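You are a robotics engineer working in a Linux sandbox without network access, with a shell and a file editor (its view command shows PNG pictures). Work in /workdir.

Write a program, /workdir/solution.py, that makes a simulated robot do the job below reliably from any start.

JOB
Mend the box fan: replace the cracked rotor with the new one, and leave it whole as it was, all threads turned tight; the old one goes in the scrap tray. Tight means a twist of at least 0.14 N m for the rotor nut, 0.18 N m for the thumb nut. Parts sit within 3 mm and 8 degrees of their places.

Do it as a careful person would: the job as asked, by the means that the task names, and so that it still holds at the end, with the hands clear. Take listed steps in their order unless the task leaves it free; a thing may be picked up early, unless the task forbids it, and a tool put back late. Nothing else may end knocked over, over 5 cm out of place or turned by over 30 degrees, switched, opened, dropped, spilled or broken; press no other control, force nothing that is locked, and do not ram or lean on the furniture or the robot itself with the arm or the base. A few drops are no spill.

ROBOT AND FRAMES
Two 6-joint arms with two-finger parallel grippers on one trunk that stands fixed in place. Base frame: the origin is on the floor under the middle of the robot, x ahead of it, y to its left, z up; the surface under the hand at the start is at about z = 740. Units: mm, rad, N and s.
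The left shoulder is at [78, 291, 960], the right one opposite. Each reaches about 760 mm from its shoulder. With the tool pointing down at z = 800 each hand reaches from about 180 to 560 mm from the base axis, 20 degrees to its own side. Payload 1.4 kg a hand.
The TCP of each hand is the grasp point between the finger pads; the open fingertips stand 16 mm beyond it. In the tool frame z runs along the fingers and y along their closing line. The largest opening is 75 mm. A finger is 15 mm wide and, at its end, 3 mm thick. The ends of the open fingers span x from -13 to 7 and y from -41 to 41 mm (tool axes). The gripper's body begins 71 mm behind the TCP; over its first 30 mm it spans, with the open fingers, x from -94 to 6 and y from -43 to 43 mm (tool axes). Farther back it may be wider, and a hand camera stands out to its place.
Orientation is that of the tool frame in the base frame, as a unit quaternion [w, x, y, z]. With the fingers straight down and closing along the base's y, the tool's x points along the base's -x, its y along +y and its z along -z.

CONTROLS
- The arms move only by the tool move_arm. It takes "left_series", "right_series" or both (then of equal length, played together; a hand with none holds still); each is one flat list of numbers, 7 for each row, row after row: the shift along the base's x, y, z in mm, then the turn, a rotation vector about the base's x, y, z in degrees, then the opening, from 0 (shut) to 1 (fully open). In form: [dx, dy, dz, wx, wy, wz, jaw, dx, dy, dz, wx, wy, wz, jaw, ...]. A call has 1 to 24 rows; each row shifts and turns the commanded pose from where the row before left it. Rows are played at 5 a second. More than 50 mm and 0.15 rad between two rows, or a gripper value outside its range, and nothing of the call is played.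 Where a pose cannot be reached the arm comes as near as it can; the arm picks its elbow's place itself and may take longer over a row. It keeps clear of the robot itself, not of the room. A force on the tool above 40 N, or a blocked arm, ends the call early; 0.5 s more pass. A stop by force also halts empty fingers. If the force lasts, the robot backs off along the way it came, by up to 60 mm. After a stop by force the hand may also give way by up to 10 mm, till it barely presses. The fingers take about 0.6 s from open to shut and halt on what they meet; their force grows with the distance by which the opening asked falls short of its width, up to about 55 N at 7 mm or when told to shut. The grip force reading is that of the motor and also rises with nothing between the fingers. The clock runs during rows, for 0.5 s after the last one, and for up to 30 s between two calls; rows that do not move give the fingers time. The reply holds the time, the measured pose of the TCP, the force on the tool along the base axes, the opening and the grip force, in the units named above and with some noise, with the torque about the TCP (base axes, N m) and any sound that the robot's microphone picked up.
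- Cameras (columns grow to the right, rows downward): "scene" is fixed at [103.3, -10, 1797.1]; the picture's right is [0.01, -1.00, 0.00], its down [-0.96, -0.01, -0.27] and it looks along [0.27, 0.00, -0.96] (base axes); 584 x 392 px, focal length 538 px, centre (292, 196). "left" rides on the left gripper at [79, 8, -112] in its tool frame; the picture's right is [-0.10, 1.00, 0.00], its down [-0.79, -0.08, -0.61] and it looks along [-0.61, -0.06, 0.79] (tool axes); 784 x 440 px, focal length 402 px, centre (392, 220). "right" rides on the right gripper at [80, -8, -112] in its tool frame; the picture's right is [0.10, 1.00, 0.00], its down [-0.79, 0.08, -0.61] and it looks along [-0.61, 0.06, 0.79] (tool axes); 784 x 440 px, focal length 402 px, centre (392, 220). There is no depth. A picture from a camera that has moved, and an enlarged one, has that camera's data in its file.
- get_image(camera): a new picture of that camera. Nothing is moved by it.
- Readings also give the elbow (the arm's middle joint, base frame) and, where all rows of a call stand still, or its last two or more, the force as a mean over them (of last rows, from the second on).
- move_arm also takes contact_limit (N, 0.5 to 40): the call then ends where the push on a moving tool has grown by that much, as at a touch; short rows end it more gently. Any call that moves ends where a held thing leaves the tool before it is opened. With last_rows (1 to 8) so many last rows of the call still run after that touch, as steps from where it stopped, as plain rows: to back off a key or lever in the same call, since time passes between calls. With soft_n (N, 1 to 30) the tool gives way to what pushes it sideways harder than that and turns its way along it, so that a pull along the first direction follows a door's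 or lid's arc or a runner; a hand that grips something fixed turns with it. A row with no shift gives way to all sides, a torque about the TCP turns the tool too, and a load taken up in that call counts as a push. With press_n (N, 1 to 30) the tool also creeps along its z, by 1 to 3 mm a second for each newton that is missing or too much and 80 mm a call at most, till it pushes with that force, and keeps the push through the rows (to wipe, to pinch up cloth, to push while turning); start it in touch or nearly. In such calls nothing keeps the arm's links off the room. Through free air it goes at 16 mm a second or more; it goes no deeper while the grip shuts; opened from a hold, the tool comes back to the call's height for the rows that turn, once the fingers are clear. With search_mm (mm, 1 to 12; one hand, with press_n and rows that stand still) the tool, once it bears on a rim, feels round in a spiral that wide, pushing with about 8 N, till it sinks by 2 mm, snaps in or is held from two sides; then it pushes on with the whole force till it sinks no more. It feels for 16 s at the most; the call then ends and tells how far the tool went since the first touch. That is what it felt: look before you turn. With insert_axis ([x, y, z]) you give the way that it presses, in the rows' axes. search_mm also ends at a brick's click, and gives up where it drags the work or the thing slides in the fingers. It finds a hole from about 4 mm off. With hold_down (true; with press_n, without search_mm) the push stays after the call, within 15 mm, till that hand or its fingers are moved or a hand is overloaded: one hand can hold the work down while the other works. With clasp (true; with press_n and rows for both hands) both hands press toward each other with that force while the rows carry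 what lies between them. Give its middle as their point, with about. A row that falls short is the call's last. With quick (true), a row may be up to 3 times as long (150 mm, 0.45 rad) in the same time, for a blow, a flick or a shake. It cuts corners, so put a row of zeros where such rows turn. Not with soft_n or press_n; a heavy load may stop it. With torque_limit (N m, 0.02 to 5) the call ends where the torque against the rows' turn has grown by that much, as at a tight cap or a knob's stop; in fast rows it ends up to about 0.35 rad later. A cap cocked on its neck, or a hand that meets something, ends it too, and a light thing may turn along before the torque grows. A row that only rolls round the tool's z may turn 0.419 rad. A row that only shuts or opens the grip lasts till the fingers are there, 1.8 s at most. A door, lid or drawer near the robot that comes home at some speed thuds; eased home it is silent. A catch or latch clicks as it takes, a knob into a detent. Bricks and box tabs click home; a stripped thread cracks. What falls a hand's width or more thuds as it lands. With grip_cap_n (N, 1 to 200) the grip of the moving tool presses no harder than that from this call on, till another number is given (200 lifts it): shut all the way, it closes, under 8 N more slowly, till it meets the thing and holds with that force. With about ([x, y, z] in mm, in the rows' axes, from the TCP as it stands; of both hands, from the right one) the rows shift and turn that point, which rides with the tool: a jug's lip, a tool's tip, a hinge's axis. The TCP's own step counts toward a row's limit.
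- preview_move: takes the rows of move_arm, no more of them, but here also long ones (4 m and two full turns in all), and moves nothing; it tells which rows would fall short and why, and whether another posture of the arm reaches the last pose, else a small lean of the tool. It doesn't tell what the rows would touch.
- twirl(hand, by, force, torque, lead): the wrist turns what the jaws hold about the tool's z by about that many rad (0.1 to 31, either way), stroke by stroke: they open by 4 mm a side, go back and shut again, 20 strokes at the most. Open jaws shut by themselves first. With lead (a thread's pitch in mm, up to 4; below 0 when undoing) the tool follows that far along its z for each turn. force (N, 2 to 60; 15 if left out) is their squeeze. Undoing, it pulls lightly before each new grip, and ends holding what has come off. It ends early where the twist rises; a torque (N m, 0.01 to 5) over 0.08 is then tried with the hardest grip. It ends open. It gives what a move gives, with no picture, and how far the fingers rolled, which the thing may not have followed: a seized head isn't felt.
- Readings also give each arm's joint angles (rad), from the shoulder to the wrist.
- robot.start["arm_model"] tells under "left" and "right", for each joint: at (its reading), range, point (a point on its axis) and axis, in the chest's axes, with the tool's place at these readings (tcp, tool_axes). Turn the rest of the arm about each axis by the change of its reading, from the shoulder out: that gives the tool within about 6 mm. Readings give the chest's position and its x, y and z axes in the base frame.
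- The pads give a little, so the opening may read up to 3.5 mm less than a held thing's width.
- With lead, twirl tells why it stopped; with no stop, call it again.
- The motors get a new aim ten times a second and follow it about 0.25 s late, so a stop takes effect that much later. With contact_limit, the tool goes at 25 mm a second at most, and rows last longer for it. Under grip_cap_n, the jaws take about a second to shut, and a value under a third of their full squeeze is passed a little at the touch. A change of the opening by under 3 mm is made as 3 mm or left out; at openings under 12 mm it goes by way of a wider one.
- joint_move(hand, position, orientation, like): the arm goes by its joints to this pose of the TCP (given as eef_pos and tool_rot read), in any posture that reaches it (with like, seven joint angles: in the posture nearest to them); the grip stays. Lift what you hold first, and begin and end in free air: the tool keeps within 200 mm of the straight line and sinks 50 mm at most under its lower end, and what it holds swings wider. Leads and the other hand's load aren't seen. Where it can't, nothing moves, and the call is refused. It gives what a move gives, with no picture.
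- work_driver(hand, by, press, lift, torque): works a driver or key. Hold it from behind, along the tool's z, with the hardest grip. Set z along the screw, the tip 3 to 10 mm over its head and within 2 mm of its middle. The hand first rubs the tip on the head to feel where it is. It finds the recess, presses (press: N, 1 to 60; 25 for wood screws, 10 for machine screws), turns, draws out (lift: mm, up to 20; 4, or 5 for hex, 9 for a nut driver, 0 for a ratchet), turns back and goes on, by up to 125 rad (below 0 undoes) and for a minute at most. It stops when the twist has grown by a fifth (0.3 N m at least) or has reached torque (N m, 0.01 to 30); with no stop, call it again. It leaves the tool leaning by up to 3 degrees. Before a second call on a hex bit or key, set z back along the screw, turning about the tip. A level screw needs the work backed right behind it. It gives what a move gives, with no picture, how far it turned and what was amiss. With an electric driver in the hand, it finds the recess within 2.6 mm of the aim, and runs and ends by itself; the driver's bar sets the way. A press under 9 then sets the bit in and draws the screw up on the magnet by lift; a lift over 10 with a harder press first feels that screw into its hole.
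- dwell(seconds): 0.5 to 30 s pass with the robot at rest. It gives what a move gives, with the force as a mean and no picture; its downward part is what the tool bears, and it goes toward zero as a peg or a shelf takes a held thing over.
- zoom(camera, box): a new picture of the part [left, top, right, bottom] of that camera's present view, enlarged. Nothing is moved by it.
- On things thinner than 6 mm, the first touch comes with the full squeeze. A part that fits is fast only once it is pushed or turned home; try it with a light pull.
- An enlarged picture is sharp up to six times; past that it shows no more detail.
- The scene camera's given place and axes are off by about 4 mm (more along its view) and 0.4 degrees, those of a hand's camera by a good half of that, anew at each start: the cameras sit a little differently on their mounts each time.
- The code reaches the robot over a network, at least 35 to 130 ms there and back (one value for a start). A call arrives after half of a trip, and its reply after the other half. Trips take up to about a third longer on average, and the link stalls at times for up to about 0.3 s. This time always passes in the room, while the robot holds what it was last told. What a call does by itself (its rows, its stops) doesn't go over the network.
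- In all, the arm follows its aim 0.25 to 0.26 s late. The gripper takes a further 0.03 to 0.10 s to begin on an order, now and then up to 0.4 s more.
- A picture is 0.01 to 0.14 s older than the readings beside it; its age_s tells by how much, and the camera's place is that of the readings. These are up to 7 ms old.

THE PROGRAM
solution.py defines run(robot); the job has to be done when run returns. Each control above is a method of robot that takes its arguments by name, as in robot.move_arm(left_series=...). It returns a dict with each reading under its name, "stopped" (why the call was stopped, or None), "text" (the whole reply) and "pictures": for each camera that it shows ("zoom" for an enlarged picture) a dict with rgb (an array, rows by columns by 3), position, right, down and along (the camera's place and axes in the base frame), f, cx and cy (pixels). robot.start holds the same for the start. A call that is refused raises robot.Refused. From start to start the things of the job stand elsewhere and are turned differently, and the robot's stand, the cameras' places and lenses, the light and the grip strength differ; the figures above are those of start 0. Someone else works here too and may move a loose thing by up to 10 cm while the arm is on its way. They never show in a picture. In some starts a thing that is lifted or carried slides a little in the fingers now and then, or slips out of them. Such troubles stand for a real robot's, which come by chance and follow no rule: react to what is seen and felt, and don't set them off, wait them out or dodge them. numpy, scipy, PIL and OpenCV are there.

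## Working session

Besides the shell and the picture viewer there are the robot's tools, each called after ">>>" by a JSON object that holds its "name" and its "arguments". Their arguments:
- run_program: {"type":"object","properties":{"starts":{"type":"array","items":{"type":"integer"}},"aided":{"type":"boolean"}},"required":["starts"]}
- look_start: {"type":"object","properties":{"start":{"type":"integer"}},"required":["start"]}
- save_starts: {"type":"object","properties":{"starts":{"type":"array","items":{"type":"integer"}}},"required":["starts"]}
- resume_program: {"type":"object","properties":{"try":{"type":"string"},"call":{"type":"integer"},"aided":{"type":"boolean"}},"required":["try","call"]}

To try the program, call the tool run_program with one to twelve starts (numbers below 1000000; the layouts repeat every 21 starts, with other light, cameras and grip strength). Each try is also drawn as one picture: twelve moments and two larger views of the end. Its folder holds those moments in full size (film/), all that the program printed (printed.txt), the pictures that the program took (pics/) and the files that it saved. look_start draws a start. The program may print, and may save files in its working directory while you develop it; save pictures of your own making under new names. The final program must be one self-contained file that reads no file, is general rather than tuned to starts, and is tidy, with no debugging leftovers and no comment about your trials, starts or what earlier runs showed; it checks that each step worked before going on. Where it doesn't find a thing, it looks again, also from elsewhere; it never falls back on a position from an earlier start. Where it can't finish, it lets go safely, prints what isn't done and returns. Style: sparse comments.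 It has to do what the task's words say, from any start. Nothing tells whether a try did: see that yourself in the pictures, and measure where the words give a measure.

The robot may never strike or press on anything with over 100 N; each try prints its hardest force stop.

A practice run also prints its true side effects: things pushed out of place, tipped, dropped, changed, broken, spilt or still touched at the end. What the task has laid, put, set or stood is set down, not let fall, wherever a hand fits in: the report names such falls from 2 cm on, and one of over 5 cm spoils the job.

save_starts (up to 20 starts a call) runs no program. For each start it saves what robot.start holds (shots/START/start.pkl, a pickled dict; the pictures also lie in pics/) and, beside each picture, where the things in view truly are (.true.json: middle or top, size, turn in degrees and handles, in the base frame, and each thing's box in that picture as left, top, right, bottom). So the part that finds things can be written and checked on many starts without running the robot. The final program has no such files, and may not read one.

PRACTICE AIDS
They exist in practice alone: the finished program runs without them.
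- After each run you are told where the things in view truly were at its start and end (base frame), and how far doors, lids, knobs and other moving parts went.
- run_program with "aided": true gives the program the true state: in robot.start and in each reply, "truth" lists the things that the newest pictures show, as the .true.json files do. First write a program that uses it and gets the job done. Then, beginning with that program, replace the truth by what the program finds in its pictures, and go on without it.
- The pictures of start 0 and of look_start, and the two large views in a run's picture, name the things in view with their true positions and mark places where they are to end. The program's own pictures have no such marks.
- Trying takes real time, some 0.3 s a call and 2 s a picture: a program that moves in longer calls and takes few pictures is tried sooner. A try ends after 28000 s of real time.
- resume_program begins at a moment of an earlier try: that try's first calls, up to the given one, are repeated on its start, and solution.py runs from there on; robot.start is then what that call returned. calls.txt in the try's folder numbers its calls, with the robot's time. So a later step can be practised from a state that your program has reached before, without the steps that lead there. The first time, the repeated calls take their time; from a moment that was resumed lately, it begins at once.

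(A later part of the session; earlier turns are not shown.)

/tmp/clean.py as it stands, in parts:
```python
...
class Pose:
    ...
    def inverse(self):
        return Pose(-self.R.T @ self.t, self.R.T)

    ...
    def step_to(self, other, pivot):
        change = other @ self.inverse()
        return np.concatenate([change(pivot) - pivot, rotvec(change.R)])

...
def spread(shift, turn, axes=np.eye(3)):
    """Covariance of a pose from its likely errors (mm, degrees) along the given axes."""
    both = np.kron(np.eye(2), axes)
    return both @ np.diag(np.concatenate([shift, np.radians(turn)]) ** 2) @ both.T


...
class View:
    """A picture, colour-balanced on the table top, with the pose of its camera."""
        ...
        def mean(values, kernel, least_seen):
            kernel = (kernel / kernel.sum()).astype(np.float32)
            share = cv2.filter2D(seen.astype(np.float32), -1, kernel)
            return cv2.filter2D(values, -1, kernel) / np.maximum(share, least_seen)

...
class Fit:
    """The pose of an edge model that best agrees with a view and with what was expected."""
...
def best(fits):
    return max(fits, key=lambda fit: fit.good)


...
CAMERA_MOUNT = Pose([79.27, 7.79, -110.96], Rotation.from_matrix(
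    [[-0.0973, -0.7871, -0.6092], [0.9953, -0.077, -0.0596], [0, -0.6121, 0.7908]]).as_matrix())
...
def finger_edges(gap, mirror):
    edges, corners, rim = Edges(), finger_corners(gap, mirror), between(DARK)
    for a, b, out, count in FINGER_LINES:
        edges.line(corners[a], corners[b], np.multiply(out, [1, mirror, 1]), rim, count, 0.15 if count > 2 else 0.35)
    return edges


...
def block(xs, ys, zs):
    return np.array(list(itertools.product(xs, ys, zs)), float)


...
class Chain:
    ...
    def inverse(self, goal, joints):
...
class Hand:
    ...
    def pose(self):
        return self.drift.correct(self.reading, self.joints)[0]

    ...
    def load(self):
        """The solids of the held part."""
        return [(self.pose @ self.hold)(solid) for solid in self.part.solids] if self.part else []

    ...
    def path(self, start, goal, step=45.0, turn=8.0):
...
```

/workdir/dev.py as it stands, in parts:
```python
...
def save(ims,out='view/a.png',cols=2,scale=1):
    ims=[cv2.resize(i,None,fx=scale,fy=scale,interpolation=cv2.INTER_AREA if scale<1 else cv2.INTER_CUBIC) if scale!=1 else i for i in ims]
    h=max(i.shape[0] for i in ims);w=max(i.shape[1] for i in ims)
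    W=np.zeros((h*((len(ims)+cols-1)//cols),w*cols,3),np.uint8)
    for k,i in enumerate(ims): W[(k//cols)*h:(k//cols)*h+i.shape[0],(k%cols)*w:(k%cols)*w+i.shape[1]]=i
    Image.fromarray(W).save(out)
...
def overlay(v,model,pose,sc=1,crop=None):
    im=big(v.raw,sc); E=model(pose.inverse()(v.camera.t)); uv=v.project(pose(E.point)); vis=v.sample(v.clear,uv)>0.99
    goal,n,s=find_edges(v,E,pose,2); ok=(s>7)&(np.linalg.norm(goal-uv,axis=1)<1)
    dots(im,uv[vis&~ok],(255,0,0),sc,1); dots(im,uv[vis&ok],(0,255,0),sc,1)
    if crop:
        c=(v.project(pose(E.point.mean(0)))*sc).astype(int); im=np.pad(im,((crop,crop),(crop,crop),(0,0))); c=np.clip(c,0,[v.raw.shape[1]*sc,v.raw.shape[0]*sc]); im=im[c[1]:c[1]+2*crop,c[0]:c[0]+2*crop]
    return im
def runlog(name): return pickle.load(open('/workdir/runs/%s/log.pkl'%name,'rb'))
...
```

```bash
cd /workdir && cat hooks.py dev.py build.sh; head -30 runs/039_start310/trace.txt | cut -c1-220
```

```text
# ================================================================ dev hooks
import pickle, time, traceback, os
np.set_printoptions(precision=1, suppress=True, linewidth=200)
RESUME = None
STOP_AFTER = None
class _D: calls = 0; truth = []; t = 0; log = []; job = None; fits = []; step = -1; t0 = time.time(); last = None; states = {}
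def _say(*a):
    with open('trace.txt', 'a') as f: print('%4d %6.1f' % (_D.calls, _D.t), *a, file=f)
class _Proxy:
    def __init__(s, r): s.r = r; s.start = r.start; s.Refused = r.Refused
    def __getattr__(s, name):
        f = getattr(s.r, name)
        def call(**kw):
            r = f(**kw); _D.calls += 1; _D.t = r.get('t', _D.t); _D.last = r
            if 'truth' in r and name == 'get_image': _D.truth = r['truth']
            if name == 'move_arm':
                side = 'left' if 'left_series' in kw else 'right'
                ex = [l for l in r['text'].split('\n') if l and not l.startswith(('left_', 'right_', 't:', 'chest')) and 'joints allow' not in l]
                rows = np.reshape(kw[side + '_series'], (-1, 7))
                _say('   mv', side[0], len(rows), rows[:, :6].sum(0), 'jaw %.0f' % (rows[-1, 6] * 75), {k: v for k, v in kw.items() if 'series' not in k} or '', 'F', np.array(r[side + '_wrist_force']), 'Tz', r[side + '_wrist_torque'][2], 'gap', r[side + '_opening'], r[side + '_grasp_force'], ex or '')
            return r
        return call
def _true(part, near):
    case = [t for t in _D.truth if t['name'] == 'box fan case']
    if case: _D.case = case[0]
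    if not hasattr(_D, 'case'): return None
    c = np.array(_D.case['centre']) * [1, 1, 0]
    name = 'thumb nut' if 'thumb' in part.name else {'guard': 'wire guard'}.get(part.name, part.name)
    T = [t for t in _D.truth if t['name'] == name and 'centre' in t]
    if not T: return None
    t = min(T, key=lambda t: np.linalg.norm(np.array(t['centre']) - c - [0, 0, TABLE] - near))
    return np.array(t['centre']) - c - [0, 0, TABLE], t['yaw'], t['tilt']
def _cmp(part):
    fan = _D.job.scene.fan; p = fan.inverse() @ part.pose; mid = p(UP * part.height / 2); t = _true(part, mid)
    return '%s at %s yaw %.1f tilt %.1f' % (part.name, p.t, p.yaw, p.tilt) + (' | est-true %s yaw %s tilt %s' % (mid - t[0], t[1], t[2]) if t else '')
def _pp(p): return None if p is None else (p.t, p.R)
_Fit0 = Fit.__init__
def _fit(s, view, model, *a, **k):
    _Fit0(s, view, model, *a, **k); _D.fits.append(s)
Fit.__init__ = _fit
def _fs(): r = ' '.join('%d/%d' % (f.good, f.visible) for f in _D.fits[-3:]); _D.fits = []; return r
_look0 = Scene.look
def _look(s, hand):
    before = hand.pose; _D.fits = []
    v = _look0(s, hand); st = before.step_to(hand.pose, before.t)
    _say('look', hand.side[0], 'at', s.fan.inverse()(hand.pose.t), 'yaw %.0f' % tool_yaw(hand.pose), v.shows_fan, _fs(), 'innov', st[:3], np.degrees(st[3:]))
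    _D.log.append(dict(call=_D.calls, side=hand.side, camera=_pp(v.camera), pose=_pp(hand.pose), before=_pp(before), reading=_pp(hand.reading), joints=hand.joints, mount=_pp(hand.mount), gap=hand.gap, gain=v.gain, truth=_D.truth, fan=_pp(s.fan), shows=v.shows_fan, step=_D.step,
                       part=None if not hand.part else s.parts.index(hand.part), hold=_pp(hand.hold), parts=[(_pp(p.pose), p.mounted, p.lost, p.rise) for p in s.parts]))
    return v
Scene.look = _look
_loc0 = Scene.locate
def _loc(s, view, part):
    r = _loc0(s, view, part); _say('  locate', bool(r), _fs(), _cmp(part) if part.pose is not None else part.name); _D.log and _D.log[-1].setdefault('locate', (s.parts.index(part), _pp(part.pose), bool(r))); return r
Scene.locate = _loc
_ins0 = Scene.inspect
def _ins(s, view, hand):
    r = _ins0(s, view, hand); h = standing([0, 0, 0], tool_yaw(hand.pose)).inverse() @ Pose(R=hand.pose.R) @ hand.hold
    _say('  inspect', r, _fs(), 'hold', h(UP * hand.part.grip), np.degrees(h.R[:2, 2]), _cmp(hand.part)); _D.log[-1]['inspect'] = (s.parts.index(hand.part), _pp(hand.part.pose), r); return r
Scene.inspect = _ins
_g0 = Scene.gauge
def _g(s, view, nut):
    r = _g0(s, view, nut); t = _true(nut, nut.seat)
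    _say('  gauge', r if r is None else round(r, 2), 'count %.2f' % nut.rise, _fs(), 'true', t); _D.log[-1]['gauge'] = (s.parts.index(nut), nut.rise, r); return r
Scene.gauge = _g
def _wrap(cls, name):
    f = getattr(cls, name)
    def g(s, *a, **k):
        _say('>>', name, *[getattr(x, 'name', None) or getattr(x, 'side', None) or (np.round(x, 1) if isinstance(x, (float, int, np.ndarray)) else '') for x in a])
        try: return f(s, *a, **k)
        except Trouble as e:
            if not hasattr(e, 'said'): e.said = 1; _say('!! TROUBLE', e); print('  [call %d, t %.0f, step %d]' % (_D.calls, _D.t, _D.step), end=' ')
            raise
    g.__name__ = name; setattr(cls, name, g)
for _n in [n for n in ('pick', 'draw_off', 'set_down', 'park', 'insert', 'loosen', 'tighten', 'scrap', 'recover', 'take_off', 'put_on', 'prepare', 'right', 'finish') if hasattr(Job, n)]: _wrap(Job, _n)
_wrap(Scene, 'search')
_lg0 = Hand.let_go
def _lg(s):
    p = s.part; _lg0(s); _say('  let go', p.name, _D.job.scene.fan.inverse()(p.pose.t))
Hand.let_go = _lg
def _enc(x):
    S = _D.job.scene
    if isinstance(x, Pose): return ('@pose', x.t, x.R)
    if isinstance(x, Part): return ('@part', S.parts.index(x))
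    return x
def _dec(x):
    if isinstance(x, tuple) and x and isinstance(x[0], str) and x[0] == '@pose': return Pose(x[1], x[2])
    if isinstance(x, tuple) and x and isinstance(x[0], str) and x[0] == '@part': return _D.job.scene.parts[x[1]]
    return x
def _objs():
    J = _D.job
    return [J.scene, *J.scene.parts, *J.hands, *[h.drift for h in J.hands]]
def _state():
    ok = (int, float, bool, np.ndarray, np.floating, np.bool_, Pose, type(None))
    return pickle.dumps([{k: _enc(v) for k, v in o.__dict__.items() if isinstance(v, ok) or k == 'part'} for o in _objs()])
def _dump():
    pickle.dump(_D.log, open('log.pkl', 'wb'))
_att0 = Job.attempt
def _att(s, action, part):
    _D.step += 1
    if RESUME and _D.step < _D.first and action.__name__ != 'withdraw': return True
    if STOP_AFTER is not None and _D.step > STOP_AFTER and action.__name__ != 'withdraw': return False
    _say('==== step', _D.step, action.__name__, part and part.name, 'real %.0f' % (time.time() - _D.t0))
    _dump()
    def act(p):
        pickle.dump(dict(step=_D.step, state=_state(), case=getattr(_D, 'case', None), start=_D.start), open('state_%d.pkl' % _D.calls, 'wb'))
        return action(p)
    return _att0(s, act, part)
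Job.attempt = _att
_job0 = Job.__init__
def _job(s, robot):
    _D.job = s
    if RESUME:
        st = pickle.load(open('/workdir/runs/%s/state_%d.pkl' % RESUME, 'rb')); now = robot.start; robot.start = _D.start = st['start']
        _job0(s, robot)
        for o, d in zip(_objs(), pickle.loads(st['state'])): o.__dict__.update({k: _dec(v) for k, v in d.items()})
        _D.first, _D.calls = st['step'], RESUME[1]
        if st['case']: _D.case = st['case']
    else:
        _D.start = dict(robot.start); _D.start['pictures'] = {c: {k: v for k, v in p.items() if k != 'rgb'} for c, p in robot.start['pictures'].items()}; _job0(s, robot)
Job.__init__ = _job
_run0 = run
def run(robot):
    try: _run0(_Proxy(robot))
    except Exception: _say(traceback.format_exc()); print(traceback.format_exc()[-600:])
    finally: _dump(); print('calls', _D.calls, 't', _D.t, 'real %.0f' % (time.time() - _D.t0))
_ex0 = Scene.examine
def _ex(s, nut, place):
    _say('>> examine', s.fan.inverse()(place)); r = _ex0(s, nut, place); _D.fits = []; _say('  examine', r, _cmp(nut), 'head %.0f' % heading(nut.pose.R[:, 2])); return r
Scene.examine = _ex
_fol0 = Scene.follow
def _fol(s, view, part):
    r = _fol0(s, view, part); _say('  follow', bool(r), _fs(), _cmp(part)); _D.log[-1].setdefault('locate', (s.parts.index(part), _pp(part.pose), bool(r))); return r
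Scene.follow = _fol

INJECT = {}
def _drop(hand, why):
    _say('## INJECT drop', why, hand.part.name, _D.job.scene.fan.inverse()(hand.pose.t)); print('inject', why, hand.part.name, 'call', _D.calls)
    g = hand.asked_gap; hand.play([hand.part.width + 6] * 3); hand.play([g, g])
def _due(where):
    T = [t for t in _D.start.get('truth', []) if t['name'] == 'new rotor' and 'centre' in t]
    L = INJECT.get(int(T[0]['centre'][0]), []) if T else []
    if (_D.step, where) in L: L.remove((_D.step, where)); return True
def _inj(name):
    f = getattr(Job, name)
    def g(s, hand, *a, **k):
        if hand.part and name != 'set_down':
            if _due('lifted'): _drop(hand, 'lifted'); s.check_hold(hand, None)
            if _due('risen'): hand.rise(); _drop(hand, 'risen'); s.check_hold(hand, None)
            if _due('halfway'):
                hand.rise(); to = s.scene.tray.pose.t if name == 'watch_tray' else s.scene.seat(hand.part)
                hand.go(hand.pose + 0.5 * at_height(to - hand.pose.t, 0)); _drop(hand, 'halfway'); s.check_hold(hand, None)
            if _due('over'):
                seat = s.scene.seat(hand.part); yaw = facing(hand, seat + UP * hand.part.grip, hand.pitch, s.scene.fan)
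                p = s.carrying(hand, seat, yaw); hand.travel(Pose(at_height(p.t, CARRY_HEIGHT), p.R)); _drop(hand, 'over'); s.check_hold(hand, None)
        if name == 'set_down' and _due('spot'): _drop(hand, 'spot'); s.check_hold(hand, None)
        return f(s, hand, *a, **k)
    g.__name__ = name; setattr(Job, name, g)
for _n in ('park', 'insert', 'watch_tray', 'set_down'): _inj(_n)
_rs0 = Scene.reseated
def _rs(s, part):
    r = _rs0(s, part); _say('  reseated', r, _fs(), _cmp(part)); return r
Scene.reseated = _rs
import sys,pickle,glob,json,os
import numpy as np,cv2
from PIL import Image
for _f in ('a_core','b_models','c_arm','d_scene','e_job'):
    if os.path.exists('/workdir/src/%s.py'%_f): exec(compile(open('/workdir/src/%s.py'%_f).read(),'/workdir/src/%s.py'%_f,'exec'))
np.set_printoptions(precision=2,suppress=True,linewidth=170)
def save(ims,out='view/a.png',cols=2,scale=1):
    ims=[cv2.resize(i,None,fx=scale,fy=scale,interpolation=cv2.INTER_AREA if scale<1 else cv2.INTER_CUBIC) if scale!=1 else i for i in ims]
    h=max(i.shape[0] for i in ims);w=max(i.shape[1] for i in ims)
    W=np.zeros((h*((len(ims)+cols-1)//cols),w*cols,3),np.uint8)
    for k,i in enumerate(ims): W[(k//cols)*h:(k//cols)*h+i.shape[0],(k%cols)*w:(k%cols)*w+i.shape[1]]=i
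    Image.fromarray(W).save(out)
def dots(im,uv,col,sc=1,r=1):
    for u in np.atleast_2d(uv):
        if np.all(np.abs(u)<1e4): cv2.circle(im,(int(((u[0]+.5)*sc-.5)*16),int(((u[1]+.5)*sc-.5)*16)),int(r*16),col,-1,cv2.LINE_AA,4)
def big(rgb,sc): return cv2.resize(rgb,None,fx=sc,fy=sc,interpolation=cv2.INTER_CUBIC)
def oldlog(n): return pickle.load(open(glob.glob('/workdir/runs/%s*/log.pkl'%n)[0],'rb'))
def oldview(l):
    v=View(l['pic'],Pose(l['vp'],l['vR']),l['gain']); v.raw=l['pic']['rgb']
    if 'mask_fingers' in globals(): mask_fingers(v,Pose(*l['mount']),l['open'],1 if l['side']=='left' else -1)
    v.tool=v.camera@Pose(*l['mount']).inverse()
    return v
def overlay(v,model,pose,sc=1,crop=None):
    im=big(v.raw,sc); E=model(pose.inverse()(v.camera.t)); uv=v.project(pose(E.point)); vis=v.sample(v.clear,uv)>0.99
    goal,n,s=find_edges(v,E,pose,2); ok=(s>7)&(np.linalg.norm(goal-uv,axis=1)<1)
    dots(im,uv[vis&~ok],(255,0,0),sc,1); dots(im,uv[vis&ok],(0,255,0),sc,1)
    if crop:
        c=(v.project(pose(E.point.mean(0)))*sc).astype(int); im=np.pad(im,((crop,crop),(crop,crop),(0,0))); c=np.clip(c,0,[v.raw.shape[1]*sc,v.raw.shape[0]*sc]); im=im[c[1]:c[1]+2*crop,c[0]:c[0]+2*crop]
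    return im
def runlog(name): return pickle.load(open('/workdir/runs/%s/log.pkl'%name,'rb'))
def P(x): return None if x is None else Pose(*x)
def runview(name,l):
    calls=[int(x.split()[0]) for x in open('/workdir/runs/%s/calls.txt'%name) if 'get_image' in x]
    files=sorted([x[:-4] for x in glob.glob('/workdir/runs/%s/pics/*.png'%name) if not os.path.basename(x).startswith('000')],key=lambda x:int(os.path.basename(x).split('_')[0]))
    f=files[calls.index(l['call'])-len(calls)]; pic=json.load(open(f+'.json')); pic['rgb']=np.array(Image.open(f+'.png').convert('RGB'))
    v=View(pic,P(l['camera']),l['gain']); v.raw=pic['rgb']; v.pic=pic; mask_fingers(v,P(l['mount']),l['gap'],1 if l['side']=='left' else -1); v.shows_fan=l['shows']; return v
def mkscene(l):
    S=Scene(None,[]); S.fan=P(l['fan'])
    for p,(pose,m,lost,rise) in zip(S.parts,l['parts']): p.pose,p.mounted,p.lost,p.rise=P(pose),m,lost,rise
    return S
def show(name,calls,cols=2,scale=1,out='view/a.png'):
    L={l['call']:l for l in runlog(name)}; ims=[]
    for c in calls:
        l=L[c]; v=runview(name,l); S=mkscene(l)
        v.raw=overlay(v,S.fan_model,S.fan)
        for k in ('locate','inspect'):
            if k in l and l[k][1] is not None: v.raw=overlay(v,S.parts[l[k][0]].edges,P(l[k][1]))
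        cv2.putText(v.raw,str(c),(5,20),0,0.7,(255,255,0),2); ims.append(v.raw)
    save(ims,out,cols,scale); return ims
#!/bin/bash
# build.sh clean | build.sh dev ["extra python"]
cd /workdir
cat src/a_core.py src/b_models.py src/c_arm.py src/d_scene.py src/e_job.py > solution.py
if [ "$1" != clean ]; then cat hooks.py >> solution.py; echo "$2" >> solution.py; fi
python -c "import solution" && wc -l solution.py
   0    0.0 ==== step 0 prepare None real 0
   0    0.0 >> prepare 
   8    6.5 look l at [-86.6  91.8 230.7] yaw -0 True 174/184 innov [-0.1 -0.2 -0.6] [1.1 1.8 0. ]
  10    7.9 look r at [ -64.7 -148.7  252.6] yaw 2 True 171/211 171/211 171/211 innov [  5.6 -12.6  -5.9] [-4.   1.1  1.6]
  11   10.9    mv r 4 [  40.8 -147.4   18.6    2.6  -17.9   -1. ] jaw 75 {'quick': True} F [ 4.1 -0.4  2.2] Tz 0.02 gap 75.0 0.1 
  12   12.3    mv l 3 [ 71.3  72.9 -31.5   0.9   6.  -14.9] jaw 75 {'quick': True} F [-5.8  2.9 -1.3] Tz 0.03 gap 75.0 0.0 
  14   13.4 look l at [-13.8 162.  200.7] yaw -15 True 174/202 innov [3.5 0.5 0.7] [-0.4 -0.3  0.1]
  14   13.4   locate True 235/241 18/240 new rotor at [ -8.6 209.4   1.5] yaw -4.2 tilt 0.0 | est-true [-0.6  0.4  1.5] yaw -150.0 tilt 0
  14   13.4   locate False 68/81 3/71 scrap tray
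  15   15.8    mv l 5 [-17.3 214.7   0.1   1.    0.6  14.9] jaw 75 {'quick': True} F [ 4.1 -0.1  1.4] Tz -0.02 gap 75.0 0.0 
  17   16.9 look l at [-31.2 373.6 201.3] yaw -0 True 68/77 68/77 26/74 innov [-0.9  1.8  3.3] [-0.8 -0.5 -0.1]
  17   16.9   follow True 220/251 220/251 new rotor at [ -8.8 211.1   2.5] yaw -4.3 tilt 0.1 | est-true [-0.8  2.1  2.5] yaw -150.0 tilt 0
  17   16.9   locate True  new rotor at [ -8.8 211.1   2.5] yaw -4.3 tilt 0.1 | est-true [-0.8  2.1  2.5] yaw -150.0 tilt 0
  17   16.9   locate False  scrap tray
  18   18.5    mv l 2 [ 67.7  30.2  -1.6   2.4 -12.6  15.3] jaw 75 {'quick': True} F [-6.2 -1.3 -1.7] Tz -0.05 gap 75.0 0.0 
  20   19.7 look l at [ 37.7 404.8 200.3] yaw 15 False 0/0 innov [ 0.4  0.2 -0.1] [ 0.  -0.1  0.4]
  20   19.7   follow False 0/7 0/0 new rotor at [ -8.6 209.4   1.5] yaw -4.2 tilt 0.0 | est-true [-0.6  0.4  1.5] yaw -150.0 tilt 0
  20   19.7   locate False 2/49 18/189 20/153 new rotor at [ -8.6 209.4   1.5] yaw -4.2 tilt 0.0 | est-true [-0.6  0.4  1.5] yaw -150.0 tilt 0
  20   19.7   locate False  scrap tray
  21   22.1    mv l 3 [   5.2 -110.7   20.1    1.5    5.6  -49.7] jaw 75 {'quick': True} F [-5.6  0.9 -2. ] Tz 0.05 gap 75.0 0.0 
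  23   23.2 look l at [ 39.9 294.1 219. ] yaw -35 True 193/207 innov [-0.5 -2.3 -1.7] [0.4 0.1 0.1]
  23   23.2   follow True 219/239 219/239 new rotor at [ -8.3 209.8   2. ] yaw -4.2 tilt 0.1 | est-true [-0.3  0.8  2. ] yaw -150.0 tilt 0
  23   23.2   locate True  new rotor at [ -8.3 209.8   2. ] yaw -4.2 tilt 0.1 | est-true [-0.3  0.8  2. ] yaw -150.0 tilt 0
  23   23.2   locate False 28/53 3/51 scrap tray
  24   25.0    mv l 3 [-73.8  86.7  51.   -5.1 -14.7  34.5] jaw 75 {'quick': True} F [ 3.7 -0.7  1.7] Tz -0.02 gap 75.0 0.1 
  25   27.1    mv r 6 [ 12.4 218.8 -70.2  -1.7  24.2  15.2] jaw 75 {'quick': True} F [-6.1 -3.4 -1.8] Tz 0.04 gap 75.0 0.1 
  27   28.2 look r at [-11.9 -75.  200.4] yaw 15 True 187/213 innov [ 3.6  1.1 -0.6] [ 0.2 -0.2  0.1]
  27   28.2   follow True 193/241 193/241 new rotor at [ -9.  208.1   1.4] yaw -4.0 tilt 0.1 | est-true [-1.  -0.9  1.4] yaw -150.0 tilt 0
  27   28.2   locate True  new rotor at [ -9.  208.1   1.4] yaw -4.0 tilt 0.1 | est-true [-1.  -0.9  1.4] yaw -150.0 tilt 0
  27   28.2   locate True 67/67 3/71 scrap tray at [  59.4 -300.6   -0.2] yaw 0.1 tilt 0.1 | est-true [-0.5 -0.6  0.3] yaw -90.0 tilt 0
```

View /workdir/runs/039_start310/pics/004_right.png

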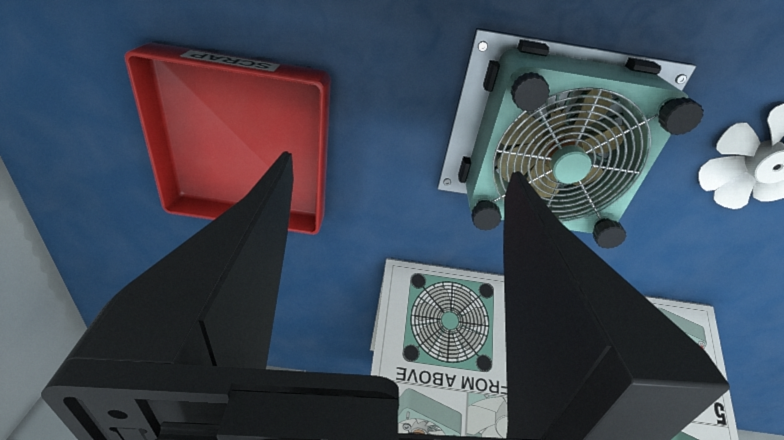

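```bash
cd /workdir && cat > t30.py <<'EOF'
from dev import *
import sys
def loadpic(f):
    pic=json.load(open(f+'.json')); pic['rgb']=np.array(Image.open(f+'.png').convert('RGB')); return pic
def mount0(mirror):
    flip=np.diag([1,mirror,1]); return Pose(flip@CAMERA_MOUNT.t, flip@CAMERA_MOUNT.R@np.diag([mirror,1,1]))
def cal(pic,side,gap=74.9,**k):
    m=1 if side=='left' else -1
    M=mount0(m); v=View(pic,M); v.raw=pic['rgb']
    model=lambda eye: finger_edges(gap,m)
    fit=Fit(v,model,Pose(),spread([2.5]*3,[0.17]*3),M.t,reaches=(22,14,8,4,2,2))
    return v,model,fit,M
if __name__=='__main__':
    pic=loadpic('runs/039_start310/pics/004_right')
    v,model,fit,M=cal(pic,'right')
    print(fit.good,fit.visible,Pose().step_to(fit.pose,M.t))
    save([overlay(v,model,fit.pose,2)],cols=1)
    L=runlog('039_start310')
    for l in L[:2]: print(l['side'],l['mount'][0], mount0(1 if l['side']=='left' else -1).t)
EOF
python t30.py; ls shots | wc -l; ls shots/0 shots/0/pics
```

```text
51 155 [ 1.82  1.08  1.05  0.    0.   -0.  ]
left [  81.97    6.47 -111.5 ] [  79.27    7.79 -110.96]
right [  79.27   -7.79 -110.96] [  79.27   -7.79 -110.96]
60
shots/0:
pics
start.pkl

shots/0/pics:
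000_left.json
000_left.png
000_left.true.json
000_right.json
000_right.png
000_right.true.json
000_scene.json
000_scene.png
000_scene.true.json
```

View /workdir/view/a.png

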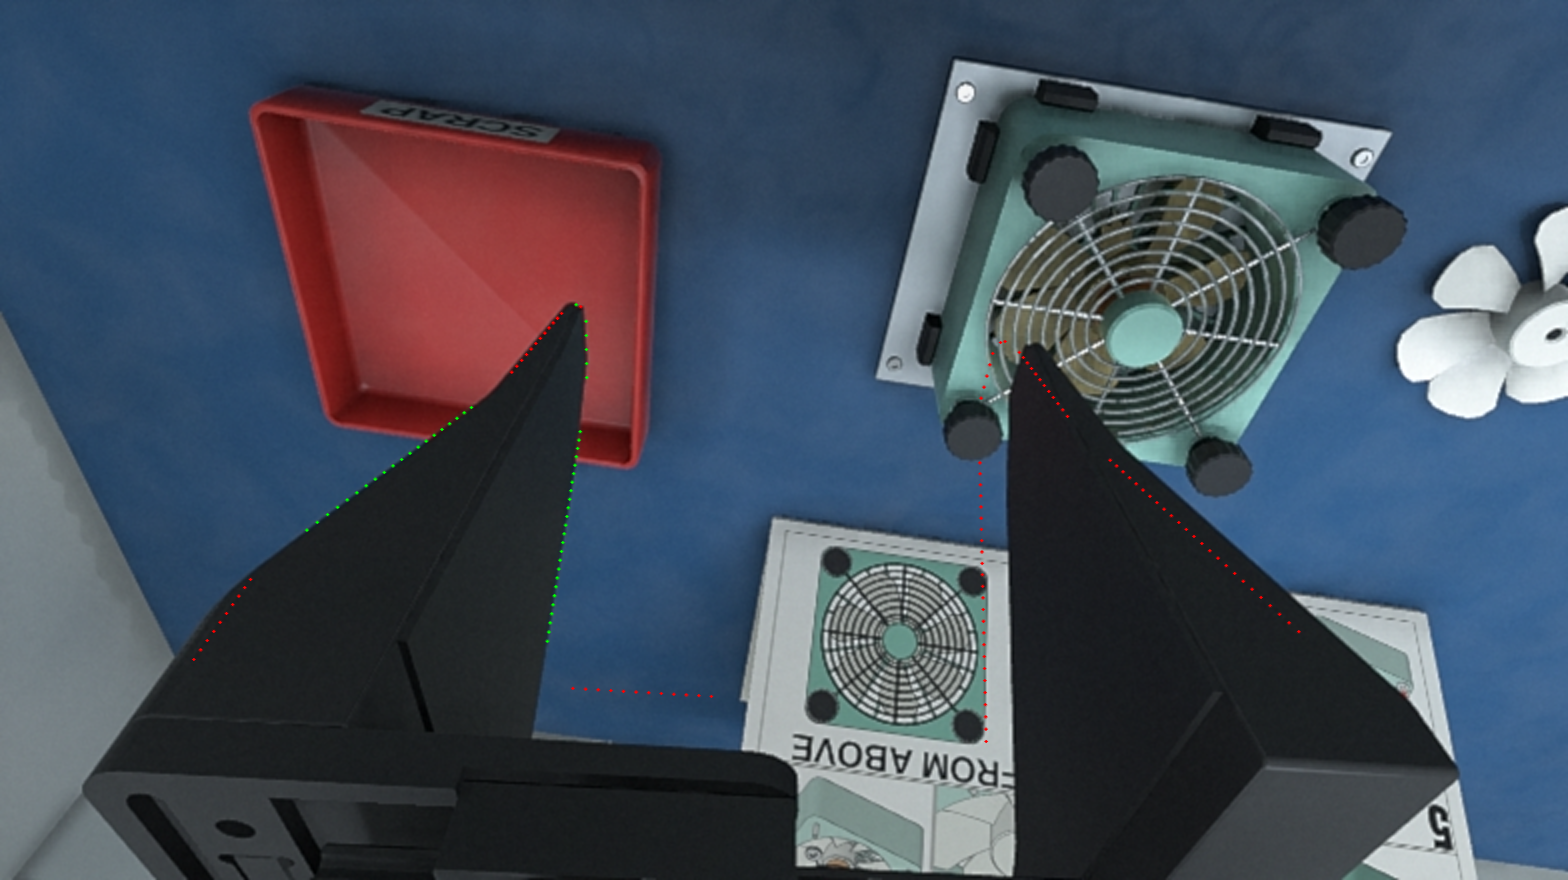

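```bash
cd /workdir && cat > t31.py <<'EOF'
from t30 import *
import time
def cal2(pic,side,gap=74.9):
    m=1 if side=='left' else -1
    M=mount0(m); v=View(pic,M); v.raw=pic['rgb']
    model=lambda eye: finger_edges(gap,m)
    fits=[Fit(v,model,Pose(),spread([2.5]*3,[0.17]*3),M.t,Pose(s),reaches=(22,14,8,4,2,2)) for s in [np.zeros(3),*block((-3.5,3.5),(-3.5,3.5),(-3.5,3.5))]]
    return v,model,fits,M
if __name__=='__main__':
    items=[('runs/039_start310/pics/004_right','right')]
    for d in sorted(glob.glob('shots/*'),key=lambda x:int(x.split('/')[1])):
        if len(sys.argv)>1 and int(d.split('/')[1])<int(sys.argv[1]): continue
        for side in ('left','right'): items.append((d+'/pics/000_'+side,side))
    S=[]
    for f,side in items:
        t=time.time(); v,model,fits,M=cal2(loadpic(f),side); b=best(fits); s=Pose().step_to(b.pose,M.t); S.append(s)
        if b.share<0.85 or fits[0].good<b.good-8: print(f,[x.good for x in fits],b.visible,s[:3],np.degrees(s[3:]),'%.1fs'%(time.time()-t))
    S=np.array(S); print(S[:,:3].std(0),np.abs(S[:,:3]).max(0),np.degrees(S[:,3:].std(0)))
EOF
python t31.py
```

```text
runs/039_start310/pics/004_right [51, 51, 51, 40, 51, 51, 51, 37, 37] 155 [1.82 1.08 1.05] [ 0.01  0.03 -0.03] 0.4s
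shots/36/pics/000_left [129, 129, 129, 129, 129, 129, 129, 129, 129] 155 [-0.31  0.32  1.53] [ 0.01 -0.01 -0.01] 0.4s
shots/45/pics/000_left [122, 122, 122, 122, 122, 122, 122, 122, 122] 155 [ 1.64 -0.22  3.02] [-0.08  0.04  0.05] 0.3s
shots/57/pics/000_left [124, 124, 124, 124, 124, 124, 124, 124, 124] 155 [-1.29  1.73 -0.03] [ 0.04 -0.12 -0.02] 0.3s
[1.93 1.32 2.28] [6.13 4.1  5.87] [0.08 0.06 0.04]
```

>>> {"name": "save_starts", "arguments": {"starts": [1000,1001,1002,1003,1004,1005,1006,1007,1008,1009,1010,1011,1012,1013,1014,1015,1016,1017,1018,1019]}}

```text
shots/1000: start.pkl, pics/000_scene.true.json, pics/000_right.true.json, pics/000_left.true.json
shots/1001: start.pkl, pics/000_scene.true.json, pics/000_right.true.json, pics/000_left.true.json
shots/1002: start.pkl, pics/000_scene.true.json, pics/000_right.true.json, pics/000_left.true.json
shots/1003: start.pkl, pics/000_scene.true.json, pics/000_right.true.json, pics/000_left.true.json
shots/1004: start.pkl, pics/000_scene.true.json, pics/000_right.true.json, pics/000_left.true.json
shots/1005: start.pkl, pics/000_scene.true.json, pics/000_right.true.json, pics/000_left.true.json
shots/1006: start.pkl, pics/000_scene.true.json, pics/000_right.true.json, pics/000_left.true.json
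shots/1007: start.pkl, pics/000_scene.true.json, pics/000_right.true.json, pics/000_left.true.json
shots/1008: start.pkl, pics/000_scene.true.json, pics/000_right.true.json, pics/000_left.true.json
shots/1009: start.pkl, pics/000_scene.true.json, pics/000_right.true.json, pics/000_left.true.json
shots/1010: start.pkl, pics/000_scene.true.json, pics/000_right.true.json, pics/000_left.true.json
shots/1011: start.pkl, pics/000_scene.true.json, pics/000_right.true.json, pics/000_left.true.json
shots/1012: start.pkl, pics/000_scene.true.json, pics/000_right.true.json, pics/000_left.true.json
shots/1013: start.pkl, pics/000_scene.true.json, pics/000_right.true.json, pics/000_left.true.json
shots/1014: start.pkl, pics/000_scene.true.json, pics/000_right.true.json, pics/000_left.true.json
shots/1015: start.pkl, pics/000_scene.true.json, pics/000_right.true.json, pics/000_left.true.json
shots/1016: start.pkl, pics/000_scene.true.json, pics/000_right.true.json, pics/000_left.true.json
shots/1017: start.pkl, pics/000_scene.true.json, pics/000_right.true.json, pics/000_left.true.json
shots/1018: start.pkl, pics/000_scene.true.json, pics/000_right.true.json, pics/000_left.true.json
shots/1019: start.pkl, pics/000_scene.true.json, pics/000_right.true.json, pics/000_left.true.json
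```

>>> {"name": "save_starts", "arguments": {"starts": [1020,1021,1022,1023,1024,1025,1026,1027,1028,1029,1030,1031,1032,1033,1034,1035,1036,1037,1038,1039]}}

```text
shots/1020: start.pkl, pics/000_scene.true.json, pics/000_right.true.json, pics/000_left.true.json
shots/1021: start.pkl, pics/000_scene.true.json, pics/000_right.true.json, pics/000_left.true.json
shots/1022: start.pkl, pics/000_scene.true.json, pics/000_right.true.json, pics/000_left.true.json
shots/1023: start.pkl, pics/000_scene.true.json, pics/000_right.true.json, pics/000_left.true.json
shots/1024: start.pkl, pics/000_scene.true.json, pics/000_right.true.json, pics/000_left.true.json
shots/1025: start.pkl, pics/000_scene.true.json, pics/000_right.true.json, pics/000_left.true.json
shots/1026: start.pkl, pics/000_scene.true.json, pics/000_right.true.json, pics/000_left.true.json
shots/1027: start.pkl, pics/000_scene.true.json, pics/000_right.true.json, pics/000_left.true.json
shots/1028: start.pkl, pics/000_scene.true.json, pics/000_right.true.json, pics/000_left.true.json
shots/1029: start.pkl, pics/000_scene.true.json, pics/000_right.true.json, pics/000_left.true.json
shots/1030: start.pkl, pics/000_scene.true.json, pics/000_right.true.json, pics/000_left.true.json
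shots/1031: start.pkl, pics/000_scene.true.json, pics/000_right.true.json, pics/000_left.true.json
shots/1032: start.pkl, pics/000_scene.true.json, pics/000_right.true.json, pics/000_left.true.json
shots/1033: start.pkl, pics/000_scene.true.json, pics/000_right.true.json, pics/000_left.true.json
shots/1034: start.pkl, pics/000_scene.true.json, pics/000_right.true.json, pics/000_left.true.json
shots/1035: start.pkl, pics/000_scene.true.json, pics/000_right.true.json, pics/000_left.true.json
shots/1036: start.pkl, pics/000_scene.true.json, pics/000_right.true.json, pics/000_left.true.json
shots/1037: start.pkl, pics/000_scene.true.json, pics/000_right.true.json, pics/000_left.true.json
shots/1038: start.pkl, pics/000_scene.true.json, pics/000_right.true.json, pics/000_left.true.json
shots/1039: start.pkl, pics/000_scene.true.json, pics/000_right.true.json, pics/000_left.true.json
```

```bash
cd /workdir && cat > t32.py <<'EOF'
from t30 import *
pic=loadpic('runs/039_start310/pics/004_right'); print({k:v for k,v in pic.items() if k!='rgb'})
pic2=loadpic('runs/039_start310/pics/002_left'); print({k:v for k,v in pic2.items() if k!='rgb'})
m=-1; M=mount0(m); v=View(pic,M); v.raw=pic['rgb']; model=lambda eye: finger_edges(74.9,m)
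R=[]
for s in block((-10,-5,0,5,10),(-10,-5,0,5,10),(-10,-5,0,5,10)):
    f=Fit(v,model,Pose(),spread([5]*3,[0.3]*3),M.t,Pose(s),reaches=(22,14,8,4,2,2)); R.append((f.good,s,Pose().step_to(f.pose,M.t),f))
R.sort(key=lambda r:-r[0])
for r in R[:40:3]: print(r[0],r[1],r[2][:3],np.degrees(r[2][3:]))
save([overlay(v,model,R[0][3].pose,2)],cols=1)
EOF
python t32.py; python t31.py 1000
```

```text
{'position': [202.5, -187.6, 1119.6], 'right': [-0.0991, 0.9951, 0.0061], 'down': [0.7864, 0.0745, 0.6132], 'along': [0.6098, 0.0656, -0.7899], 'f': 401.7, 'cx': 392.0, 'cy': 220.0, 'age_s': 0.037}
{'position': [188.9, 56.7, 1092.1], 'right': [0.0998, 0.995, 0.001], 'down': [0.7856, -0.0794, 0.6136], 'along': [0.6106, -0.0604, -0.7897], 'f': 401.7, 'cx': 392.0, 'cy': 220.0, 'age_s': 0.052}
152 [-10.   0.  10.] [ 6.34  2.6  -7.68] [-0.13  0.2  -0.02]
152 [-10.   5.   0.] [ 6.34  2.6  -7.68] [-0.13  0.2  -0.02]
152 [-10.  10. -10.] [ 6.34  2.6  -7.68] [-0.13  0.2  -0.02]
152 [-10.  10.   5.] [ 6.34  2.6  -7.68] [-0.13  0.2  -0.02]
152 [-5.  0. -5.] [ 6.34  2.6  -7.68] [-0.13  0.2  -0.02]
152 [-5.  0. 10.] [ 6.34  2.6  -7.68] [-0.13  0.2  -0.02]
152 [-5.  5.  0.] [ 6.34  2.6  -7.68] [-0.13  0.2  -0.02]
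152 [ -5.  10. -10.] [ 6.34  2.6  -7.68] [-0.13  0.2  -0.02]
152 [-5. 10.  5.] [ 6.34  2.6  -7.68] [-0.13  0.2  -0.02]
152 [  0.   0. -10.] [ 6.34  2.6  -7.68] [-0.13  0.2  -0.02]
152 [0. 0. 5.] [ 6.34  2.6  -7.68] [-0.13  0.2  -0.02]
152 [ 0.  5. -5.] [ 6.34  2.6  -7.68] [-0.13  0.2  -0.02]
152 [ 0.  5. 10.] [ 6.34  2.6  -7.68] [-0.13  0.2  -0.02]
152 [ 0. 10.  0.] [ 6.34  2.6  -7.68] [-0.13  0.2  -0.02]
runs/039_start310/pics/004_right [51, 51, 51, 40, 51, 51, 51, 37, 37] 155 [1.82 1.08 1.05] [ 0.01  0.03 -0.03] 0.3s
shots/1002/pics/000_right [131, 131, 131, 131, 131, 131, 131, 131, 131] 155 [-2.23  2.28  2.81] [-0.14 -0.05  0.04] 0.2s
[1.93 1.37 2.09] [4.59 3.5  4.72] [0.08 0.05 0.04]
```

```bash
cd /workdir && cat > t33.py <<'EOF'
from t30 import *
G=[];F=[]
for d in sorted(glob.glob('shots/*'),key=lambda x:int(x.split('/')[1])):
    st=pickle.load(open(d+'/start.pkl','rb'))
    for side in ('left','right'):
        pic=st['pictures'][side]; w,x,y,z=st[side+'_tool_rot']; T=Pose(st[side+'_eef_pos'],Rotation.from_quat([x,y,z,w]).as_matrix())
        v,model,fit,M=cal(pic,side)
        m=np.array([1,1 if side=='left' else -1,1])
        G.append((T.inverse()(pic['position'])-M.t)*m); F.append(((fit.pose.inverse()@M).t-M.t)*m)
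G=np.array(G);F=np.array(F)
print(G.mean(0),G.std(0),F.mean(0),F.std(0)); print([np.corrcoef(G[:,k],F[:,k])[0,1] for k in range(3)]); print((F-G).std(0))
print(np.sort(np.linalg.norm(F,axis=1))[-10:])
st=pickle.load(open('runs/039_start310/state_0.pkl','rb'))['start']; side='right'
pic=st['pictures'][side]; w,x,y,z=st[side+'_tool_rot']; T=Pose(st[side+'_eef_pos'],Rotation.from_quat([x,y,z,w]).as_matrix()); print(T.inverse()(pic['position'])-mount0(-1).t)
EOF
python t33.py
```

```text
[ 0.25 -0.06 -0.19] [0.54 0.52 0.28] [-0.11  0.05 -0.12] [1.93 1.35 2.22]
[np.float64(-0.144370034968567), np.float64(-0.0986451408274657), np.float64(-0.08191649691789069)]
[2.08 1.5  2.26]
[5.12 5.16 5.21 5.29 5.33 5.47 5.95 6.27 6.48 7.36]
[ 0.11 -0.07 -0.33]
```

```bash
cd /workdir && ls runs/038_start302/ runs/038_start302/film; cat runs/038_start302/printed.txt; ls runs/038_start302/pics/*scene.png; tail -60 runs/038_start302/calls.txt | cut -c1-150; cat t24.py
```

```text
runs/038_start302/:
calls.txt
film
film.png
pics
printed.txt
solution.py

runs/038_start302/film:
00_0s.png
01_68s.png
02_122s.png
03_248s.png
04_396s.png
05_682s.png
06_843s.png
07_1127s.png
08_1309s.png
09_1622s.png
10_1715s.png
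11_1898s.png
Trouble: the third thumb nut is not where it was
Trouble: the third thumb nut is nowhere to be seen
Trouble: the third thumb nut is nowhere to be seen
Trouble: the third thumb nut is nowhere to be seen
Trouble: the third thumb nut is nowhere to be seen
Trouble: the third thumb nut is nowhere to be seen
Trouble: the third thumb nut is nowhere to be seen
Trouble: the third thumb nut is nowhere to be seen
Trouble: the third thumb nut is nowhere to be seen
Trouble: the third thumb nut is nowhere to be seen
Not done: fit the third thumb nut; fit the second thumb nut; fit the fourth thumb nut
runs/038_start302/pics/000_scene.png
runs/038_start302/pics/1056_scene.png
runs/038_start302/pics/1127_scene.png
runs/038_start302/pics/1198_scene.png
runs/038_start302/pics/1268_scene.png
runs/038_start302/pics/695_scene.png
runs/038_start302/pics/769_scene.png
runs/038_start302/pics/842_scene.png
runs/038_start302/pics/914_scene.png
runs/038_start302/pics/985_scene.png
1219 1821.9 s move_arm
1220 1823.0 s dwell
1221 1823.0 s get_image
1222 1830.5 s move_arm
1223 1831.5 s dwell
1224 1831.5 s get_image
1225 1832.8 s move_arm
1226 1833.8 s dwell
1227 1833.9 s get_image
1228 1834.7 s move_arm
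1229 1835.8 s dwell
1230 1835.8 s get_image
1231 1843.4 s move_arm
1232 1845.2 s move_arm
1233 1846.3 s dwell
1234 1846.3 s get_image
1235 1848.1 s move_arm
1236 1849.1 s dwell
1237 1849.2 s get_image
1238 1850.4 s move_arm
1239 1851.4 s dwell
1240 1851.5 s get_image
1241 1852.8 s move_arm
1242 1853.8 s dwell
1243 1853.9 s get_image
1244 1855.2 s move_arm
1245 1856.8 s move_arm
1246 1857.9 s dwell
1247 1857.9 s get_image
1248 1859.7 s move_arm
1249 1860.7 s dwell
1250 1860.8 s get_image
1251 1863.1 s move_arm
1252 1864.2 s dwell
1253 1864.2 s get_image
1254 1866.1 s move_arm
1255 1867.2 s dwell
1256 1867.2 s get_image
1257 1868.7 s move_arm
1258 1869.7 s dwell
1259 1869.7 s get_image
1260 1877.5 s move_arm
1261 1878.5 s dwell
1262 1878.6 s get_image
1263 1879.9 s move_arm
1264 1881.0 s dwell
1265 1881.0 s get_image
1266 1882.2 s move_arm
1267 1883.3 s dwell
1268 1883.3 s get_image
1269 1890.8 s move_arm
1270 1891.8 s dwell
1271 1891.9 s get_image
1272 1893.2 s move_arm
1273 1894.2 s dwell
1274 1894.3 s get_image
1275 1895.2 s move_arm
1276 1895.9 s move_arm
1277 1897.1 s move_arm
1278 1897.9 s move_arm
"""Monte Carlo: a parked part is moved by up to 10 cm; is there a way to pick it?"""
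from dev import *
import collections
def restore(name,step):
    for f in sorted(glob.glob('runs/%s/state_*.pkl'%name),key=lambda f:int(f.split('_')[-1][:-4])):
        st=pickle.load(open(f,'rb'))
        if st['step']==step: break
    else: return None
    class R: start=st['start']; Refused=KeyError
    J=Job(R); objs=[J.scene,*J.scene.parts,*J.hands,*[h.drift for h in J.hands]]
    def dec(x):
        if isinstance(x,tuple) and x and isinstance(x[0],str): return Pose(x[1],x[2]) if x[0]=='@pose' else J.scene.parts[x[1]]
        return x
    for o,d in zip(objs,pickle.loads(st['state'])): o.__dict__.update({k:dec(v) for k,v in d.items()})
    return J
class Picked(Exception): pass
def free(S,part):
    pts=part.pose(np.vstack(part.solids)); l=np.abs(S.fan.inverse()(pts))
    if ((l[:,0]<PLATE[0]+1)&(l[:,1]<PLATE[1]+1)).any() or np.abs(S.fan.inverse()(part.pose.t))[:2].max()<90: return False
    for e in S.lying():
        if e is S.tray:
            if (np.abs(e.pose.inverse()(pts)[:,:2]).max(1)<e.half+1).any(): return False
        elif e is not part and e is not S.old_rotor and (apart(pts,e.pose.t)<e.radius+1).any(): return False
    return pts[:,0].min()>215
if __name__=='__main__':
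  rng=np.random.default_rng(int(sys.argv[1])); res=collections.defaultdict(list)
  for name in sys.argv[2:]:
    J=restore(name,8)
    if not J: continue
    S=J.scene
    def pick(part,hand,pitch,yaw): raise Picked(hand.side,pitch,yaw,S.clearance(aim(part.handle,yaw,pitch),part))
    J.pick=pick; S.search=lambda p:None
    for part in S.parts[:6]+[S.new_rotor]:
        home=part.pose
        for k in range(6):
            while True:
                place=home.t+spin(rng.uniform(0,360))[:,0]*rng.uniform(40,100)
                rests=part.rests(place); part.pose=rests[0] if k%2==0 or not part.travel else rests[rng.integers(2,len(rests))]
                if free(S,part) and (k==0 and not part.travel or S.room(part)[np.unravel_index(apart(GRID,part.pose(UP*part.height/2)).argmin(),GRID.shape[:2])]<part.radius+14 or rng.random()<0.003): break
            part.toppled=part.pose.tilt>30
            stances=J.stances(S.fan(part.seat)+UP*part.grip)
            try: J.take_out(part,lambda *s: s in stances)
            except Picked as e: res[part.name,part.toppled].append(e.args[3]); 
            except Trouble as e:
                res[part.name,part.toppled].append(None); print(name,part.name,part.toppled,'at',part.pose.t,'fan',S.fan.inverse()(part.pose.t),'d',[round(h.distance(part.pose.t)) for h in J.hands],'room %.0f'%S.room(part)[np.unravel_index(apart(GRID,part.pose.t).argmin(),GRID.shape[:2])],flush=True)
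        part.pose,part.toppled=home,False
  for k,v in res.items(): print(k,len(v),'none',sum(x is None for x in v),'neg',np.round([x for x in v if x is not None and x<1],1))
```

```bash
cd /workdir && cat > mont2.py <<'EOF'
import sys,glob,os
from dev import *
name,a,b,cols,scale=sys.argv[1],int(sys.argv[2]),int(sys.argv[3]),int(sys.argv[4]),float(sys.argv[5])
fs=sorted([f for f in glob.glob('runs/%s/pics/*.png'%name) if a<=int(os.path.basename(f).split('_')[0])<=b],key=lambda f:int(os.path.basename(f).split('_')[0]))
ims=[]
for f in fs:
    im=np.array(Image.open(f).convert('RGB')); cv2.putText(im,os.path.basename(f)[:-4],(5,30),0,1,(255,255,0),2); ims.append(im)
save(ims,cols=cols,scale=scale); print(len(ims))
EOF
python mont2.py 038_start302 675 765 5 0.48
```

```text
24
```

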